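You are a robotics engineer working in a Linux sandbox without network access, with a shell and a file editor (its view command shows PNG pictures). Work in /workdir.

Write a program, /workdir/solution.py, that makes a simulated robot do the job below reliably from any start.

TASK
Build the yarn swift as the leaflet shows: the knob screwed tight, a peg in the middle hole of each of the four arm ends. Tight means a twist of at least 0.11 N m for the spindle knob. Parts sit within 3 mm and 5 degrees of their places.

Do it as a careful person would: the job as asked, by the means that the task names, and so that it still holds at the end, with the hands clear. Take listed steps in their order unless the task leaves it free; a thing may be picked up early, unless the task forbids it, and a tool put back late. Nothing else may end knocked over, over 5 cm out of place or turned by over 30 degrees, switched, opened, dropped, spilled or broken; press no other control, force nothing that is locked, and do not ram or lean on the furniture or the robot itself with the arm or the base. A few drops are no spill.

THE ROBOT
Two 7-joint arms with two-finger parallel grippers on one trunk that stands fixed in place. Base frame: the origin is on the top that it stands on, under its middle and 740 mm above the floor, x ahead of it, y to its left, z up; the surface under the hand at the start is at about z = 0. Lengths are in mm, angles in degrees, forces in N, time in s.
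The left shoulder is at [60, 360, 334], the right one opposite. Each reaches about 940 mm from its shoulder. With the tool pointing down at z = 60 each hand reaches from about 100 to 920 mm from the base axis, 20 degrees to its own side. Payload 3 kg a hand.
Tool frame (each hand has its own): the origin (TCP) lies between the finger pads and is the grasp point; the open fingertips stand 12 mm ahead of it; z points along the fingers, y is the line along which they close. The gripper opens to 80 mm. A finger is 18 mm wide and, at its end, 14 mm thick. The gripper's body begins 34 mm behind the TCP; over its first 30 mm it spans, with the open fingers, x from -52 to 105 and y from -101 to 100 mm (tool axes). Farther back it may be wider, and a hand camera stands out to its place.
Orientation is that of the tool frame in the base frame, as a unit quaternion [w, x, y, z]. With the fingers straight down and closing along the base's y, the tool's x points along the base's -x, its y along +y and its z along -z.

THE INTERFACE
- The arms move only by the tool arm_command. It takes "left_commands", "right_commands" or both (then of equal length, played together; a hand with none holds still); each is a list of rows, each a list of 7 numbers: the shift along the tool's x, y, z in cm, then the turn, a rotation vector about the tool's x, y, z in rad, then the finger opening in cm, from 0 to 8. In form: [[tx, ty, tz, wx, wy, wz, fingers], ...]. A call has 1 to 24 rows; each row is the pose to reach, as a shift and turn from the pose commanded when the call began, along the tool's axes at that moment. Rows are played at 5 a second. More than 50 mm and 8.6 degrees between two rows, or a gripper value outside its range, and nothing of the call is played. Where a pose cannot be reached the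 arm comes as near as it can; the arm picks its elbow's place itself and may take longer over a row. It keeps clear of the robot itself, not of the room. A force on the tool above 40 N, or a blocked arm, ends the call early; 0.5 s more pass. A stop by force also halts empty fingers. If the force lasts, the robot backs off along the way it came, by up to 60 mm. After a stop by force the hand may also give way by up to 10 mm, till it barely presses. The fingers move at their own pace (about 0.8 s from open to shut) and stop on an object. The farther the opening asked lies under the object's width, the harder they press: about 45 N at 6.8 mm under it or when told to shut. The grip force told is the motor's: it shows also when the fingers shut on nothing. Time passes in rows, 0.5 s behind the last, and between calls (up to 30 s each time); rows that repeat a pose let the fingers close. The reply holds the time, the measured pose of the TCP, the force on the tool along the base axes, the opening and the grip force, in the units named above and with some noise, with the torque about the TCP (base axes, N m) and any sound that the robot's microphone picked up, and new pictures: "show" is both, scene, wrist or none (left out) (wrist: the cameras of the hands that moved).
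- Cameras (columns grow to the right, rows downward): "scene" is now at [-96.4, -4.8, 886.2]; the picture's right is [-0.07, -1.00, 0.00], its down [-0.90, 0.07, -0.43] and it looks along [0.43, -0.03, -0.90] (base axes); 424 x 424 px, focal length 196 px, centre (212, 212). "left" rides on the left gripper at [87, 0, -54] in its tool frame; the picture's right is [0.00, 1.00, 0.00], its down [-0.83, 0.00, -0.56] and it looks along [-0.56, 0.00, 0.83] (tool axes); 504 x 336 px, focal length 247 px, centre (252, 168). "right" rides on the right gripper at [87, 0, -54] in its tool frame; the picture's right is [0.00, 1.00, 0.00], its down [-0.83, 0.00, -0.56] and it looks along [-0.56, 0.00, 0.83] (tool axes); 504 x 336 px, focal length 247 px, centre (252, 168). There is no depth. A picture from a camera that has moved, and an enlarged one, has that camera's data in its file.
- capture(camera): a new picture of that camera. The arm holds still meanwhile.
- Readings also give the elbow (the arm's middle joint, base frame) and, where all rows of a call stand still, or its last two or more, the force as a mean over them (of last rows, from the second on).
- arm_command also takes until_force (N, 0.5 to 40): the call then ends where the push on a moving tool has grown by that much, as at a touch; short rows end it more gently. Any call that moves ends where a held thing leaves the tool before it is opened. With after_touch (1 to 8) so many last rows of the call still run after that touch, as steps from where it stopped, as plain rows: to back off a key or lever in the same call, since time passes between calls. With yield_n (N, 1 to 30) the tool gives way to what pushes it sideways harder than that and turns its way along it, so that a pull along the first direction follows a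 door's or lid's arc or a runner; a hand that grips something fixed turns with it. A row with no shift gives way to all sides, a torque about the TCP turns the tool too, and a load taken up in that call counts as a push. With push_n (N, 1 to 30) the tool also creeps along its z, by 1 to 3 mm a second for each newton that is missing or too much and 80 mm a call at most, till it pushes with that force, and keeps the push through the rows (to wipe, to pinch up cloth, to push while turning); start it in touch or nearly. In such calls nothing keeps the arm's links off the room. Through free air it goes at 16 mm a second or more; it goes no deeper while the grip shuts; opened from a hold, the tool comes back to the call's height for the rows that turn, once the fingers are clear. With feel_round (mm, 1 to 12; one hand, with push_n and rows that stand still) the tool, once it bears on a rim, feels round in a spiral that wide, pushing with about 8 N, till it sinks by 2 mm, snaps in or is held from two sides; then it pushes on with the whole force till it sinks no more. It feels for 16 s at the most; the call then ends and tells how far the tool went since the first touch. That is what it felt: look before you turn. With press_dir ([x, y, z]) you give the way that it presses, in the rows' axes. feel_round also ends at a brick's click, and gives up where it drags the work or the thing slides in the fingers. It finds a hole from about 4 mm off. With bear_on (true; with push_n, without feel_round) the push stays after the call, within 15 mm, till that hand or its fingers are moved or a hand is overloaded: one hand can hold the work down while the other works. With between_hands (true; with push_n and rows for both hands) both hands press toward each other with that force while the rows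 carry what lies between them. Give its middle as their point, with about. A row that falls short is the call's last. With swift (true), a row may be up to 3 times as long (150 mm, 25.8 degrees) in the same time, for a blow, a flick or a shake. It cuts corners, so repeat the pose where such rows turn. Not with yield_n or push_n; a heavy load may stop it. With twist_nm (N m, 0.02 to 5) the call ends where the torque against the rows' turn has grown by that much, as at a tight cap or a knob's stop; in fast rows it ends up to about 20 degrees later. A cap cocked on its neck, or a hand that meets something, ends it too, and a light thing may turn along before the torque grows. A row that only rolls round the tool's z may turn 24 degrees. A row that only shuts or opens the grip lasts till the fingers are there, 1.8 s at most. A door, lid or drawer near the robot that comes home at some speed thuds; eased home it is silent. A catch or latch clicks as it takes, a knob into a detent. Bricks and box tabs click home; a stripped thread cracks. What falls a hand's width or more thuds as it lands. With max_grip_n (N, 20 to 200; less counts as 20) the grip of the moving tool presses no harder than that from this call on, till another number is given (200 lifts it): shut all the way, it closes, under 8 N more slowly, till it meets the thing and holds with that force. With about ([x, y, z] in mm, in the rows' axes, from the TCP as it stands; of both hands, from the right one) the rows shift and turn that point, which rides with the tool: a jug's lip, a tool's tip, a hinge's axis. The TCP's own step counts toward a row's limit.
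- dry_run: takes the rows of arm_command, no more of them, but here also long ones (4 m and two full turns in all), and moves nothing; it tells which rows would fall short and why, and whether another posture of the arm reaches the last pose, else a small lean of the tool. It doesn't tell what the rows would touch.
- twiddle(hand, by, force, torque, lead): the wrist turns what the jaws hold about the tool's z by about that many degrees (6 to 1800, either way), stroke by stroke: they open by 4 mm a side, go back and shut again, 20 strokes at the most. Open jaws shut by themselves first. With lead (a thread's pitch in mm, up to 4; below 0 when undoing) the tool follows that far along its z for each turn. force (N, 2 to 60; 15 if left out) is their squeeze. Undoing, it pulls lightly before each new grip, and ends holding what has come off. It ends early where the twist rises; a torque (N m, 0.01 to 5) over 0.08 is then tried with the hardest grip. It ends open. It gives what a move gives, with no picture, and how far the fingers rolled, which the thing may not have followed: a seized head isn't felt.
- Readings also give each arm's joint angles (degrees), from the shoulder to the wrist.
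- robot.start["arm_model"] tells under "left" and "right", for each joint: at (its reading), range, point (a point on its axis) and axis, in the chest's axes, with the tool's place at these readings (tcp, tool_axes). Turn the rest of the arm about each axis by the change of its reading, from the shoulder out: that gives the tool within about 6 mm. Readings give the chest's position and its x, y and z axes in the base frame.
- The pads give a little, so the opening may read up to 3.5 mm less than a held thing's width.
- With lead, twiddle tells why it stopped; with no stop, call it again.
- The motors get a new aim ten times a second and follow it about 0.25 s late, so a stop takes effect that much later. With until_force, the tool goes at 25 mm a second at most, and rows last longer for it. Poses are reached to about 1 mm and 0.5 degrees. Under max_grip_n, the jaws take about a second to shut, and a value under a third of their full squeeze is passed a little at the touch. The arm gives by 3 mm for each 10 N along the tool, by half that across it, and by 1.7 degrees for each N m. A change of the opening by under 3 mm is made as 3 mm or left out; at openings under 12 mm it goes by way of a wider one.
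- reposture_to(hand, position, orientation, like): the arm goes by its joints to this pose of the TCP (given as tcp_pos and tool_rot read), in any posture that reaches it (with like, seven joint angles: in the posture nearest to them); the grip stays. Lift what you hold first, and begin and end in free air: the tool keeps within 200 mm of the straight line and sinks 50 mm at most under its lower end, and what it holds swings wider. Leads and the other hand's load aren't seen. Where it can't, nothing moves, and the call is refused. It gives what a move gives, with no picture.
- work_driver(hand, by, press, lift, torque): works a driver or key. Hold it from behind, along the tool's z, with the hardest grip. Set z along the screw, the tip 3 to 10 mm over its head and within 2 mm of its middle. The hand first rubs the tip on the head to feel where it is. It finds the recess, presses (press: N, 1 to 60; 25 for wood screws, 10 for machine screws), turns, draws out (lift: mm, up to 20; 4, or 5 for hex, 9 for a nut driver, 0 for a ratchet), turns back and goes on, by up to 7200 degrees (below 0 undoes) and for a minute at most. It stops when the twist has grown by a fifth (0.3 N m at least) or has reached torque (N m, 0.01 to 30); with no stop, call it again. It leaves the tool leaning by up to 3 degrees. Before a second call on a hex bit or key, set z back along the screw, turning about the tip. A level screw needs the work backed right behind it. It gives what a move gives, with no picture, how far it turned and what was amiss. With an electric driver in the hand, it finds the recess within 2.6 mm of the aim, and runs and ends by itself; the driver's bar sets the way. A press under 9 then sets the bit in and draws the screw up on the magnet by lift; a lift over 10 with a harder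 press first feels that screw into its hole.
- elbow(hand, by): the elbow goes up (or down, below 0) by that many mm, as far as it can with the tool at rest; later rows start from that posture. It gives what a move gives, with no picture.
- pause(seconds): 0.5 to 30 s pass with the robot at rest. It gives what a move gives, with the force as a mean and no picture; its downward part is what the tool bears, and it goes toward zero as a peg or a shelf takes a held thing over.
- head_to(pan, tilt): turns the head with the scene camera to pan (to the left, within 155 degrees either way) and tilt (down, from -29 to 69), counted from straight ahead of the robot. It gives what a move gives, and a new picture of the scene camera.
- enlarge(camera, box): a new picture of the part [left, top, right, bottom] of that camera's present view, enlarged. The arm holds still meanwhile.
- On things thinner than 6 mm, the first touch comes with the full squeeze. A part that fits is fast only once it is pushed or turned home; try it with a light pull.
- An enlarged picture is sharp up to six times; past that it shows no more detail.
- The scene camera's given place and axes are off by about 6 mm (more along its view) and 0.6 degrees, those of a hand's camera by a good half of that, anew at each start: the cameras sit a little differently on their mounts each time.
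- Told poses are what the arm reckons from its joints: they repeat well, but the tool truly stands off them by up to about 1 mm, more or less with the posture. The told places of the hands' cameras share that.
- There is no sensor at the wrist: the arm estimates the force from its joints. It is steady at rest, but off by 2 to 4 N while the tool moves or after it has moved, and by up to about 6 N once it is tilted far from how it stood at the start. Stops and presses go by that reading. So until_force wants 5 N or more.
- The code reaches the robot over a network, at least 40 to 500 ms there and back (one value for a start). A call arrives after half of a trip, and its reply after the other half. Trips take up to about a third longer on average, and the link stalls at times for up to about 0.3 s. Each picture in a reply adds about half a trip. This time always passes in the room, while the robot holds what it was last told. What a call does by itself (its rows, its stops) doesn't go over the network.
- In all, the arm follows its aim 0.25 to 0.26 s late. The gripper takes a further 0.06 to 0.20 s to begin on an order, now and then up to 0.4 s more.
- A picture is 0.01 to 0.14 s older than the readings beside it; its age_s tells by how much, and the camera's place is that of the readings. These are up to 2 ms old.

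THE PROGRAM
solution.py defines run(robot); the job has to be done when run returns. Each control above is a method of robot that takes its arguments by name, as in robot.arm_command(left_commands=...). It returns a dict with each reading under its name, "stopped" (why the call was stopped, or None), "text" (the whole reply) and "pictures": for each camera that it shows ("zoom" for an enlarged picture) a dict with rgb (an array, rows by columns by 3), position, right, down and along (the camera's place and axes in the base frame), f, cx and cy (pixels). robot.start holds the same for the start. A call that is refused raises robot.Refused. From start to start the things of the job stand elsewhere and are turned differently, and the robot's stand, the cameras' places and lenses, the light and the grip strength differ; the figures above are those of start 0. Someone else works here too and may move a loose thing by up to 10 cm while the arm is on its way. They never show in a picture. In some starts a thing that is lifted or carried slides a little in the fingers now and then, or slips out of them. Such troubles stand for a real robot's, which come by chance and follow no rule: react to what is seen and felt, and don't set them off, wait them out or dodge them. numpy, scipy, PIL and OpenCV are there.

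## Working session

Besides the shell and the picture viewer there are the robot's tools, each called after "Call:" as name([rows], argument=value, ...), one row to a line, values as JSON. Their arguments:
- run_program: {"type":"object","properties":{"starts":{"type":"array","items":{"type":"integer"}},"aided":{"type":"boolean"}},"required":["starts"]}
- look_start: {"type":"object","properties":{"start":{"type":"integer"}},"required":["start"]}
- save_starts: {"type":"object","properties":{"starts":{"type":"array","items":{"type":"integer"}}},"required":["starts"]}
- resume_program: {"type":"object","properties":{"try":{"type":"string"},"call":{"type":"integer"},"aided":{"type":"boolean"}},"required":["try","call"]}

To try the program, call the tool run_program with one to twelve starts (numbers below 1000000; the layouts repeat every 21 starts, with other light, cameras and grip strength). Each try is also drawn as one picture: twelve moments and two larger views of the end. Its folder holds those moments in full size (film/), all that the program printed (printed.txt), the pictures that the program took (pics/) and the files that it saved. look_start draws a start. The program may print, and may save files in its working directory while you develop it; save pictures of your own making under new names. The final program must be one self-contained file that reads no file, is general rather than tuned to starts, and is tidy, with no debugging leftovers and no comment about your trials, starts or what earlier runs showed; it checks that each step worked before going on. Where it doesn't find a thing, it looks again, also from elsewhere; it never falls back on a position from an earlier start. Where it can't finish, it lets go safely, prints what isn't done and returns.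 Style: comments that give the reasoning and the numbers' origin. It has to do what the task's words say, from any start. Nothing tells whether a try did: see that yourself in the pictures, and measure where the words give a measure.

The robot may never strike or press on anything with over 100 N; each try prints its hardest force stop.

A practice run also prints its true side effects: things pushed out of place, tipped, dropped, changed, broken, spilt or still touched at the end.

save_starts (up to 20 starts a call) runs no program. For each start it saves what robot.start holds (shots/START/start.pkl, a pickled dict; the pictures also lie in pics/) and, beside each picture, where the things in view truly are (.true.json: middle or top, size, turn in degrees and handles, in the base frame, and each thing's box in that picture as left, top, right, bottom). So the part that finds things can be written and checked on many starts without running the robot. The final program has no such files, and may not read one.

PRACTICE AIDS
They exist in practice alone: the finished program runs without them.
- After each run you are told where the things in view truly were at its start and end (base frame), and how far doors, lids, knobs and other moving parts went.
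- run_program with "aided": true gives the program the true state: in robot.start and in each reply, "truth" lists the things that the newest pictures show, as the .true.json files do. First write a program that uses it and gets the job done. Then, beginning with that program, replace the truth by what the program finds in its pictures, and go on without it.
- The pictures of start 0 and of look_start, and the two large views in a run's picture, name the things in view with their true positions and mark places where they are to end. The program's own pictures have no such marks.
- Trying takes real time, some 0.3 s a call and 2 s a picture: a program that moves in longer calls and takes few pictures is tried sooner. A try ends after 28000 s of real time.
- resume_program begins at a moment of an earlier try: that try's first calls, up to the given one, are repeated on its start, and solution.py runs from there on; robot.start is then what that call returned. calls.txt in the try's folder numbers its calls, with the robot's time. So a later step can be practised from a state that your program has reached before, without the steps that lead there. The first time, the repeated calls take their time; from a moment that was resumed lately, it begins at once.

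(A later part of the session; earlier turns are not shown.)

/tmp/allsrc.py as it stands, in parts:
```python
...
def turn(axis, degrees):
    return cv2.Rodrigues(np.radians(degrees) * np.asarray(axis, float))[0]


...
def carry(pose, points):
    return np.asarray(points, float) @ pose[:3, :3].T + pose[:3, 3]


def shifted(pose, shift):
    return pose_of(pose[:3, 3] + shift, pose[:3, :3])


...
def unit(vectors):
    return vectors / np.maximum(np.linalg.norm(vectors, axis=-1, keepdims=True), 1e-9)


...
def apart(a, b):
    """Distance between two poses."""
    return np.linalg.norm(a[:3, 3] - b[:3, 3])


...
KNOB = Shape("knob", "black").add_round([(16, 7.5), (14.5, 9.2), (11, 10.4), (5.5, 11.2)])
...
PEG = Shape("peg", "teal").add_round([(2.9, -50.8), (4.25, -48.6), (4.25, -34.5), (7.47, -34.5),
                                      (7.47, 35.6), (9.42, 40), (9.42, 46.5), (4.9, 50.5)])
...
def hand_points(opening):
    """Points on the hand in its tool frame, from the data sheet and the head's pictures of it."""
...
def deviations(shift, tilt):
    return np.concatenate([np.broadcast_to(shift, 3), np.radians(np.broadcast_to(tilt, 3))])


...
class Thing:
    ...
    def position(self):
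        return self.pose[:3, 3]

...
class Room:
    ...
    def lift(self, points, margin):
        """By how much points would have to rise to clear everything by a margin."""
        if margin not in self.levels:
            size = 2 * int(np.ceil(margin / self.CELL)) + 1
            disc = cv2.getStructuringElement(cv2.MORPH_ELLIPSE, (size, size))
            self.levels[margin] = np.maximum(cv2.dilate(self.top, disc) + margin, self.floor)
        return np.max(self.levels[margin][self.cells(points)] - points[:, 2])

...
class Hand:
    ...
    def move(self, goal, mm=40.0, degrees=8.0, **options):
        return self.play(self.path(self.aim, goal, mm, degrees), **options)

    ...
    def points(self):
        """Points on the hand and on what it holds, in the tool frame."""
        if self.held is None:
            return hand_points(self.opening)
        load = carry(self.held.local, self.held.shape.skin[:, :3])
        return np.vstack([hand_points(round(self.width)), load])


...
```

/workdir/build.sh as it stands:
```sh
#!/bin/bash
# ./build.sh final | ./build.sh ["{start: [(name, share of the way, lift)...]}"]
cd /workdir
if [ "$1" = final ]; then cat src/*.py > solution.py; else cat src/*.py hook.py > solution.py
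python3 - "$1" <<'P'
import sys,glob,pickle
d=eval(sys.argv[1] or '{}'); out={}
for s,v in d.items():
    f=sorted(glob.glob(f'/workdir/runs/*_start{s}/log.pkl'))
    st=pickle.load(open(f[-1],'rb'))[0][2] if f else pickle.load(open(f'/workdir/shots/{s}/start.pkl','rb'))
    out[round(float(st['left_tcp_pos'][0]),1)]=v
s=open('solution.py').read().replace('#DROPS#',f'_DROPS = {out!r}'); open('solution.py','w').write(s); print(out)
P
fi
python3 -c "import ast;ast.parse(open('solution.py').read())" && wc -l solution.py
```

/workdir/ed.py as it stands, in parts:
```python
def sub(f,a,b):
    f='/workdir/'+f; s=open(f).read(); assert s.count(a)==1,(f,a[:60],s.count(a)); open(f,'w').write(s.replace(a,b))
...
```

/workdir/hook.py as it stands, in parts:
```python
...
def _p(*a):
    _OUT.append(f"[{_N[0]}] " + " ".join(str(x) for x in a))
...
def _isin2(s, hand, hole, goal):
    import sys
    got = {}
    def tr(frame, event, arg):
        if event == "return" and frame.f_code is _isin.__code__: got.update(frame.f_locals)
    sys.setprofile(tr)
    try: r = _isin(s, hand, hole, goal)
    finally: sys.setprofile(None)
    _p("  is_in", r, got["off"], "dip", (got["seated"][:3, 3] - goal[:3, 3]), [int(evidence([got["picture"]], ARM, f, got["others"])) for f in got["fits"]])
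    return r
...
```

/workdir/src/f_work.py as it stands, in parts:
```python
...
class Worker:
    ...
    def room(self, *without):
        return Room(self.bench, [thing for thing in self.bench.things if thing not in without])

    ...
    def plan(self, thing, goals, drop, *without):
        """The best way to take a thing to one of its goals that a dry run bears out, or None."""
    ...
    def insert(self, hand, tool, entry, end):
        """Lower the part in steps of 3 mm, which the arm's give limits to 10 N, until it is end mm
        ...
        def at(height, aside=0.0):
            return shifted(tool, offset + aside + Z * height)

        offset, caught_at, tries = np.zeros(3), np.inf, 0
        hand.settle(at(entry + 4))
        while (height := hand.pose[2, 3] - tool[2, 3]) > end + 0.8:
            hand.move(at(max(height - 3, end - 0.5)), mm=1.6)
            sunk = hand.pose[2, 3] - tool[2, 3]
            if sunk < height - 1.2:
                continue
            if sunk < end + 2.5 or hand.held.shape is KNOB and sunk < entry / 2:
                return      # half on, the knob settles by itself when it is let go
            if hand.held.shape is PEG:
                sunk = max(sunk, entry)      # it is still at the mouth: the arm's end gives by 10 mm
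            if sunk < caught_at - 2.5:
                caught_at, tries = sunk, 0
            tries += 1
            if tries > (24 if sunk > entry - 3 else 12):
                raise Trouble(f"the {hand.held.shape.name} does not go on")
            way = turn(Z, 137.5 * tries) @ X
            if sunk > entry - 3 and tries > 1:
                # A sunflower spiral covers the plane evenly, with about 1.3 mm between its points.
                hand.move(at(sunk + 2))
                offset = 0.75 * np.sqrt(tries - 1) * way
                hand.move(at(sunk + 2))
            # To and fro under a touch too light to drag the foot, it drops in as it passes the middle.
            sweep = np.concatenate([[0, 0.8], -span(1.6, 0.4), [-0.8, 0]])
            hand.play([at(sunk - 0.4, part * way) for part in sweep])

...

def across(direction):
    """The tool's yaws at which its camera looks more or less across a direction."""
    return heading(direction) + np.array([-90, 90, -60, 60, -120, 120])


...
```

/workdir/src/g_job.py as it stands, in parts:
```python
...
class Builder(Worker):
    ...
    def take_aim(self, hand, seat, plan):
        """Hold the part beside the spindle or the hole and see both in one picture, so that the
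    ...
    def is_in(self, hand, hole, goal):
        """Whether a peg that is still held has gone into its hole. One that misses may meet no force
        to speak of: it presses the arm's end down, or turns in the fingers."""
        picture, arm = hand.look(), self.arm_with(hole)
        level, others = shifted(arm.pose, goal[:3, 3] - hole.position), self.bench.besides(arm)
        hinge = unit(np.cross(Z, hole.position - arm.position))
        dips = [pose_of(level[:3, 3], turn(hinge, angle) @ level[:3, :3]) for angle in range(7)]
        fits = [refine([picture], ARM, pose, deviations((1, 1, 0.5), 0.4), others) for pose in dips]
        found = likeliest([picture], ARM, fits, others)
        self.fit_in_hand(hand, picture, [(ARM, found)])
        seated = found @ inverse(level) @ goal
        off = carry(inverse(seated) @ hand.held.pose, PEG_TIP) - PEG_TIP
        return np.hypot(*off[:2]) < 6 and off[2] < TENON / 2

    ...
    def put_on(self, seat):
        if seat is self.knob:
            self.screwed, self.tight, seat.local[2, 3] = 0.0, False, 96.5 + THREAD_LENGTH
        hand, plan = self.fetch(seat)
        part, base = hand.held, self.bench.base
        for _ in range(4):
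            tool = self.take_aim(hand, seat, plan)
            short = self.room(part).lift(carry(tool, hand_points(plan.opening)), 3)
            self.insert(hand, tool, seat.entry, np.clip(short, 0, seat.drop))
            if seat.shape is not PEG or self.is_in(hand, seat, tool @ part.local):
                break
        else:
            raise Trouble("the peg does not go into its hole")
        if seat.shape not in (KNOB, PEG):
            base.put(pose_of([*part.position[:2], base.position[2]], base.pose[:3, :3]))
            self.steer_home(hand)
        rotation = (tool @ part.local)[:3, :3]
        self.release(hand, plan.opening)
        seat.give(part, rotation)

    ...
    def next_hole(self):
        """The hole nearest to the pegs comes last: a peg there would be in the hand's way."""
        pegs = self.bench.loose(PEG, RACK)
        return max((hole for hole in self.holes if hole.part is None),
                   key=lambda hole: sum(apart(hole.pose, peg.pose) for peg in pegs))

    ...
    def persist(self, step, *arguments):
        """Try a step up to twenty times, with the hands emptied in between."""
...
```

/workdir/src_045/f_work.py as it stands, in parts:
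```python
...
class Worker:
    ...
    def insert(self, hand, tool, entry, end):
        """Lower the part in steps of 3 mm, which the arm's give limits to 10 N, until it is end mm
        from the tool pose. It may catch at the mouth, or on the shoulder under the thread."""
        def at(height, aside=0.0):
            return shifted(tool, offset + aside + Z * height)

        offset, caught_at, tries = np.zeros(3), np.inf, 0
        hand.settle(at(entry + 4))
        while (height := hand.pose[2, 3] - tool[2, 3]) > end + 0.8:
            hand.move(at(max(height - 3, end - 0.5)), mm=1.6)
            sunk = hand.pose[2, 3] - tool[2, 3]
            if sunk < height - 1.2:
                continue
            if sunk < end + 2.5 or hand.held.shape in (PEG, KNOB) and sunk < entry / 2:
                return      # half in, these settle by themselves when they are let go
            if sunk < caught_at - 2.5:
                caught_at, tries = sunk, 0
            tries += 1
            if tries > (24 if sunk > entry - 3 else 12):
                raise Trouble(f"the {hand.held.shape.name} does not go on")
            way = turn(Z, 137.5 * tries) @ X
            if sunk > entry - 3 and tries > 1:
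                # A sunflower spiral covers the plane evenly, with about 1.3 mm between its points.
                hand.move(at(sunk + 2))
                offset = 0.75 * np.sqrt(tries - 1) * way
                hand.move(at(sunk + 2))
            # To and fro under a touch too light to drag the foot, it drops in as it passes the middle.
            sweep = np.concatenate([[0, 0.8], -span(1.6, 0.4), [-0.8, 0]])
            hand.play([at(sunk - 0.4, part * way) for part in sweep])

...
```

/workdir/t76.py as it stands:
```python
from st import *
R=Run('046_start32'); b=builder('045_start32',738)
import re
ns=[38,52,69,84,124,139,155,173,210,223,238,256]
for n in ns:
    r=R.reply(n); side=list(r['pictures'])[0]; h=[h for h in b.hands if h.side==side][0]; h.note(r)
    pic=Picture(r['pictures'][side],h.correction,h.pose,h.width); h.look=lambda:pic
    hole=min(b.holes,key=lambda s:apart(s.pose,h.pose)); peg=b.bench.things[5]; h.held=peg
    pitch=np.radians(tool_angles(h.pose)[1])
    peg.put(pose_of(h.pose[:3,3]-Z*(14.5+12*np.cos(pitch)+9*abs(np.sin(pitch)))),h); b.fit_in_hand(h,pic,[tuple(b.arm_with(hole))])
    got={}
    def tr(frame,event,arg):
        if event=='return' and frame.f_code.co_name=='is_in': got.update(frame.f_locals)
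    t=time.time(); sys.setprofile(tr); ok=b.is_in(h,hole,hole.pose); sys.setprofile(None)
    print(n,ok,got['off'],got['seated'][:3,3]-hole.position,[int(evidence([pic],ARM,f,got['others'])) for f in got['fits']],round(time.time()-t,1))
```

```bash
cd /workdir && python3 - <<'P'
from ed import *
sub('src/f_work.py','''            if sunk < end + 2.5 or hand.held.shape is KNOB and sunk < entry / 2:
                return      # half on, the knob settles by itself when it is let go
            if hand.held.shape is PEG:
                sunk = max(sunk, entry)      # it is still at the mouth: the arm's end gives by 10 mm
''','''            if sunk < end + 2.5 or hand.held.shape in (PEG, KNOB) and sunk < entry / 2:
                return      # half on, the knob settles by itself; a peg would only drag the swift round
''')
sub('src/g_job.py','''        """Whether a peg that is still held has gone into its hole. One that misses may meet no force
        to speak of: it presses the arm's end down, or turns in the fingers."""
        picture, arm''','''        """Whether a peg that is still held has gone into its hole. One that misses may meet no force
        to speak of: the arm's end gives by 10 mm and more, or the peg turns in the fingers."""
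        if hand.held.position[2] > goal[2, 3] + 2.5:
            return False
        picture, arm''')
sub('src/g_job.py','deviations((1, 1, 0.5), 0.4), others) for pose in dips]','deviations((3, 3, 0.5), (0.4, 0.4, 1.5)), others) for pose in dips]')
sub('src/g_job.py','''        for _ in range(4):
            tool = self.take_aim(hand, seat, plan)
            short = self.room(part).lift(carry(tool, hand_points(plan.opening)), 3)
            self.insert(hand, tool, seat.entry, np.clip(short, 0, seat.drop))
''','''        for misses in range(14):
            tool = self.take_aim(hand, seat, plan)
            short = self.room(part).lift(carry(tool, hand_points(plan.opening)), 3)
            # If a fresh aim misses too, the pictures mislead, and the places round it are tried.
            self.insert(hand, shifted(tool, 1.1 * sunflower(misses)), seat.entry, np.clip(short, 0, seat.drop))
''')
sub('src/f_work.py','''                # A sunflower spiral covers the plane evenly, with about 1.3 mm between its points.
                hand.move(at(sunk + 2))
                offset = 0.75 * np.sqrt(tries - 1) * way
''','''                hand.move(at(sunk + 2))
                offset = 0.75 * sunflower(tries)
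''')
sub('src/f_work.py','''def across(direction):''','''def sunflower(number):
    """A point of a spiral that covers the plane evenly, about 1.8 apart. It leaves the middle at 2."""
    return np.sqrt(max(0, number - 1)) * turn(Z, 137.5 * number) @ X


def across(direction):''')
sub('hook.py','''    _p("  is_in", r, got["off"]''','''    if "off" not in got: _p("  is_in", r, "stalled"); return r
    _p("  is_in", r, got["off"]''')
P
sed -i 's/ok=b.is_in(h,hole,hole.pose)/peg0=peg.pose; ok=b.is_in(h,hole,hole.pose)/' t76.py
sed 's/^import re/import inspect,textwrap; exec(textwrap.dedent(inspect.getsource(Builder.is_in)).replace("+ 2.5","+ 99")); Builder.is_in=is_in/' t76.py > t77.py; python3 t77.py
cat > exp2.txt <<'P'
errs=[(3,0),(0,3.0),(-2.5,1),(1.8,-1.8)]
def ins(hand,tool,entry,end):
    dx,dy=errs[sum(h.part is not None for h in b.holes)] if tool[2,3]>130 else (0,0)
    Builder.insert(b,hand,shifted(tool,dx*unit(tool[:3,0]*[1,1,0])+dy*tool[:3,1]),entry,end)
b.insert=ins
for _ in range(4):
    b.persist(b.square_up); b.persist(b.mount,b.next_hole()); b.persist(b.bring_home)
P
python3 mkres.py 045_start32 738 "$(cat exp2.txt)"
```

```text
38 False [-1.83  7.65 17.45] [  6.24   0.66 -11.37] [86, 128, 268, 271, 272, -95, -91] 0.2
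52 False [ 2.43 -6.25 17.6 ] [  5.9    0.09 -12.36] [49, 118, 279, 295, 300, 301, -112] 0.2
69 False [ 7.77  2.37 17.8 ] [  4.92  -0.51 -11.49] [104, 135, 298, 303, 307, 306, -122] 0.2
84 True [-0.09  0.77  1.41] [ 2.78  1.66 -1.14] [257, 258, -48, -84, -89, -99, -107] 0.2
124 False [-6.56 -0.5  13.47] [  0.05  -3.31 -12.01] [-28, -47, -47, -38, 226, 218, 188] 0.2
139 False [ 5.89 -0.43 14.82] [  0.12  -3.48 -12.76] [-64, -55, -79, -51, -54, 238, 219] 0.2
155 False [-1.21  6.42 12.01] [  0.41  -3.69 -12.7 ] [-55, -48, -66, -31, -29, 238, 224] 0.2
173 True [-2.68 -0.76 -0.31] [ 2.3  -1.51 -1.46] [-7, 198, 43, -61, -137, -131, -176] 0.2
210 False [ 4.55 -6.67 20.54] [  1.94   3.8  -15.67] [-10, -5, -2, -14, 136, 159, 167] 0.2
223 False [-3.14  6.1  16.16] [  1.22   3.97 -10.81] [-21, -3, 13, 225, 228, 228, 210] 0.2
238 False [-4.97 -4.46 18.19] [  1.64   3.62 -13.15] [-1, -4, 167, 205, 221, 224, 204] 0.2
256 True [ 1.61 -2.46  0.54] [-0.21  2.08 -0.76] [142, 128, 130, 124, 101, 87, 52] 0.2
{}
2422 solution.py
```

Call:
resume_program(try="045_start32", call=738)

```text
start 32: the program ran to its end; ended at 1765 s after 346 calls; force stops 0; side effects: none; picture: runs/048_start32/film.png
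truly, at the start (base frame, mm): cross foot middle [410.0, -315.0, 22.0], turned 90.0 degrees; swift spacer middle [515.0, -230.0, 31.0], turned 90.0 degrees; swift arm middle [565.0, -313.0, 20.0], turned 89.0 degrees; nylon washer middle [515.0, -310.0, 15.0], turned 90.0 degrees; swift arm middle [620.0, 216.0, 20.0], turned 90.0 degrees; nylon washer middle [358.0, 169.0, 12.0], turned 159.0 degrees; yarn peg middle [415.0, 170.0, 66.0], turned 90.0 degrees; yarn peg middle [415.0, 228.0, 66.0], turned 90.0 degrees; yarn peg middle [415.0, 286.0, 66.0], turned 90.0 degrees; yarn peg middle [415.0, 344.0, 66.0], turned 90.0 degrees; spindle knob middle [515.0, 280.0, 22.0], turned 90.0 degrees; swift foot with spindle middle [515.0, -20.0, 67.0], turned 90.0 degrees; grey project board middle [515.0, -20.0, 16.0], turned 90.0 degrees; orange t-shirt middle [339.0, 569.0, 31.0], its own corners (two of the hem, then the upper outer ends) [[327.0, 601.0, 9.0], [320.0, 575.0, 1.0], [252.0, 511.0, 1.0], [438.0, 596.0, 2.0]], the middle of its top edge [355.0, 525.0, 2.0], 22% lying open
truly, at the end (base frame, mm): cross foot middle [516.0, -20.0, 22.0], turned -180.0 degrees; swift spacer middle [517.0, -20.0, 53.0], turned 29.0 degrees; swift arm middle [516.0, -20.0, 90.0], turned 136.0 degrees; nylon washer middle [516.0, -20.0, 103.0], turned 150.0 degrees; swift arm middle [516.0, -20.0, 90.0], turned 45.0 degrees; yarn peg middle [407.0, -131.0, 133.0], turned 72.0 degrees; yarn peg middle [627.0, -128.0, 133.0], turned 48.0 degrees; yarn peg middle [625.0, 90.0, 133.0], turned 12.0 degrees; yarn peg middle [405.0, 88.0, 133.0], turned 45.0 degrees; spindle knob middle [516.0, -20.0, 119.0], turned 54.0 degrees; orange t-shirt middle [339.0, 569.0, 31.0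], its own corners (two of the hem, then the upper outer ends) [[327.0, 601.0, 9.0], [320.0, 575.0, 1.0], [252.0, 511.0, 1.0], [438.0, 596.0, 2.0]], the middle of its top edge [355.0, 525.0, 2.0], 22% lying open
[346] Done; undone: []
calls 346 cpu 15
```

```bash
cd /workdir && R=$(ls -d runs/*_start32 | tail -1); echo $R; grep -E "is_in|inserted| aim |sits|Once|swung|carried" $R/trace.txt | sed "s/\(caught \[[^]]*\]\).*/\1/; s/[',]//g; s/entry 16 end 0.0//" | tr -s ' ' | cut -c1-110 | head -80
```

```text
runs/048_start32
[31] aim [3.1 2.4 0. ]
[38] inserted at 5.4 off [0.9 0.3] caught []
[38] is_in False stalled
[43] aim [2.4 2.1 0. ]
[51] inserted at 5.2 off [0.4 0.4] caught []
[51] is_in False stalled
[56] aim [2.4 2.2 0. ]
[63] inserted at 5.3 off [0.9 0.6] caught []
[63] is_in False stalled
[68] aim [2.3 2.2 0. ]
[82] inserted at -0.4 off [-1. 0.1] caught []
[83] is_in True [-0.2 -1.1 1.7] dip [-0.8 -2. -1.2] [257 257 240 214 120 -80 -94]
[87] sits peg True [ 0.1 0.1 -0.4] tilt 0.6 q 0.95
[110] aim [ 1.3 -0.6 0. ]
[118] inserted at 4.0 off [ 0.8 -0.5] caught []
[118] is_in False stalled
[123] aim [ 1.8 -0.3 0. ]
[132] inserted at 4.1 off [ 1. -0.3] caught []
[132] is_in False stalled
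[137] aim [ 1.9 -0.5 0. ]
[147] inserted at 3.5 off [ 0.5 -0.3] caught []
[147] is_in False stalled
[152] aim [ 2. -0.4 0. ]
[162] inserted at -0.7 off [0. 0.8] caught []
[163] is_in True [0.2 1. 0.5] dip [-0.7 0.1 -0.6] [212 210 -86 -71 -138 -160 -183]
[167] sits peg True [-0. 0.1 -1.3] tilt 0.6 q 0.99
[193] aim [0.4 0. 0. ]
[200] inserted at 5.2 off [-0. -0.] caught []
[200] is_in False stalled
[205] aim [ 0.5 -0.2 0. ]
[215] inserted at 5.8 off [0.1 0. ] caught []
[215] is_in False stalled
[220] aim [ 0.7 -0.6 0. ]
[230] inserted at 4.8 off [ 0.1 -0.2] caught []
[230] is_in False stalled
[235] aim [ 0.2 -0.4 0. ]
[245] inserted at 5.1 off [ 1.2 -0.2] caught []
[245] is_in False stalled
[250] aim [-0.1 0.2 0. ]
[261] inserted at 5.1 off [ 1. -0.8] caught []
[261] is_in False stalled
[266] aim [-0.2 0.6 0. ]
[277] inserted at 4.9 off [ 0.8 -1.3] caught []
[277] is_in False stalled
[282] aim [-0.1 0.1 0. ]
[290] inserted at 0.7 off [0.1 0.4] caught []
[291] is_in True [ 0.2 -0.2 0.9] dip [ 0.2 0.1 -0.5] [145 126 120 126 98 -3 -27]
[295] sits peg True [-0.1 -0.6 -2.6] tilt 1.0 q 0.95
[313] aim [ 0.1 -1.2 0. ]
[321] inserted at 4.2 off [ 0.7 -0.5] caught []
[321] is_in False stalled
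[326] aim [ 0.3 -1.8 0. ]
[339] inserted at -0.1 off [ 0.8 -0.8] caught []
[340] is_in True [-0.6 0.1 0.6] dip [-1.7 -0.7 -0.4] [137 137 137 121 28 -4 34]
[344] sits peg True [ 0.2 0.1 -1.5] tilt 0.5 q 0.96
```

```bash
cd /workdir && ./build.sh final && awk 'length>120' solution.py && python3 -m py_compile solution.py && diff final_042.py solution.py | grep '^[>]' | cut -c3-
```

```text
2324 solution.py
# they may touch it, the angle between yaws that suit it (0: any does), the best pitch, and the
# distances of the grip from its hole (the best first). Leaning the hand by about 34 degrees takes
# the palm out of the spindle's way and puts the camera straight over the hole.
    SPACER: Grip(32, (5.0, 20), 0, 34, (0,)),
    WASHER: Grip(38, (-2.8, 4), 0, 32, (0, 4, -4)),
    PEG: Grip(15, (14.5, 34), 0, 0, (0,)),
def grips_on(thing, room, fine=False):
    yaws = range(0, 360, grip.yaw_step or (4 if fine else 15))
    pitches = [pitch for pitch in grip.pitch + span(128, 4 if fine else 8) if abs(pitch) <= 90]
    ways = itertools.product((UPRIGHT, FLIPPED), yaws, pitches, grip.offsets)
        wide, narrow = (max(0.0, -room.over_floor(carry(tool, hand_points(grip.width + spare)))) for spare in (12, 6))
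        for spare, higher in ((12, wide), (6, narrow), (6, narrow + 8)):
                continue
                cost += 20 * (thing.shape is PEG and pitch > 32)      # seen end on, it shows no lean
        if len(grips) < 12:      # in a tight corner, the hand may fit only within a few degrees
            grips += grips_on(thing, room, fine=True)
    def fit_in_hand(self, hand, picture, others=()):
        fit = refine([picture], shape, pose, spread, others, axes=axes, reaches=(8, 5, 3, 3))
        if support([picture], shape, fit, others) < 0.8:
            slid = best_fit([picture], shape, rotations, spots, 1.2, spread, others, axes=axes)
            fit = likeliest([picture], shape, [fit, slid], others)
        if support([picture], shape, fit, others) > 0.5:
                return      # half on, the knob settles by itself; a peg would only drag the swift round
                offset = 0.75 * sunflower(tries)
        if not any(grips_on(thing, self.room(thing), fine=True)):
def sunflower(number):
    """A point of a spiral that covers the plane evenly, about 1.8 apart. It leaves the middle at 2."""
    return np.sqrt(max(0, number - 1)) * turn(Z, 137.5 * number) @ X


PEG_TIP = -50.8 * Z
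    def arm_with(self, hole):
        return max(self.mounted(ARM), key=lambda arm: abs(arm.pose[:3, 0] @ (hole.position - arm.position)))

        Pegs leave the rack last and only if that helps, since they have to be laid on their side.
        near = sorted((thing for thing in self.bench.loose(*GRIPS) if gap(thing) < 80), key=gap)
        racked = [thing for thing in near if thing.shape is PEG and is_round(*thing)]
        near = [thing for thing in near if thing not in racked]
        if racked and any(grips_on(part, self.room(part, *racked))):
            near += racked
            host, mouth = self.arm_with(seat), seat.position - 34.5 * Z
    def is_in(self, hand, hole, goal):
        """Whether a peg that is still held has gone into its hole. One that misses may meet no force
        to speak of: the arm's end gives by 10 mm and more, or the peg turns in the fingers."""
        if hand.held.position[2] > goal[2, 3] + 2.5:
            return False
        picture, arm = hand.look(), self.arm_with(hole)
        level, others = shifted(arm.pose, goal[:3, 3] - hole.position), self.bench.besides(arm)
        hinge = unit(np.cross(Z, hole.position - arm.position))
        dips = [pose_of(level[:3, 3], turn(hinge, angle) @ level[:3, :3]) for angle in range(7)]
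        fits = [refine([picture], ARM, pose, deviations((3, 3, 0.5), (0.4, 0.4, 1.5)), others) for pose in dips]
        found = likeliest([picture], ARM, fits, others)
        self.fit_in_hand(hand, picture, [(ARM, found)])
        seated = found @ inverse(level) @ goal
        off = carry(inverse(seated) @ hand.held.pose, PEG_TIP) - PEG_TIP
        return np.hypot(*off[:2]) < 6 and off[2] < TENON / 2

        for misses in range(14):
            tool = self.take_aim(hand, seat, plan)
            short = self.room(part).lift(carry(tool, hand_points(plan.opening)), 3)
            # If a fresh aim misses too, the pictures mislead, and the places round it are tried.
            self.insert(hand, shifted(tool, 1.1 * sunflower(misses)), seat.entry, np.clip(short, 0, seat.drop))
            if seat.shape is not PEG or self.is_in(hand, seat, tool @ part.local):
                break
        else:
            raise Trouble("the peg does not go into its hole")
```

```bash
cd /workdir && python3 - <<'P'
from ed import *
sub('src/f_work.py','''    """A point of a spiral that covers the plane evenly, about 1.8 apart. It leaves the middle at 2."""''','''    """A point of a spiral that covers the plane evenly, with about 1.8 between neighbours.
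    Numbers 0 and 1 are both its middle."""''')
P
./build.sh final && awk 'length>120' solution.py && python3 -m py_compile solution.py && cp solution.py final_049.py
```

```text
2325 solution.py
```

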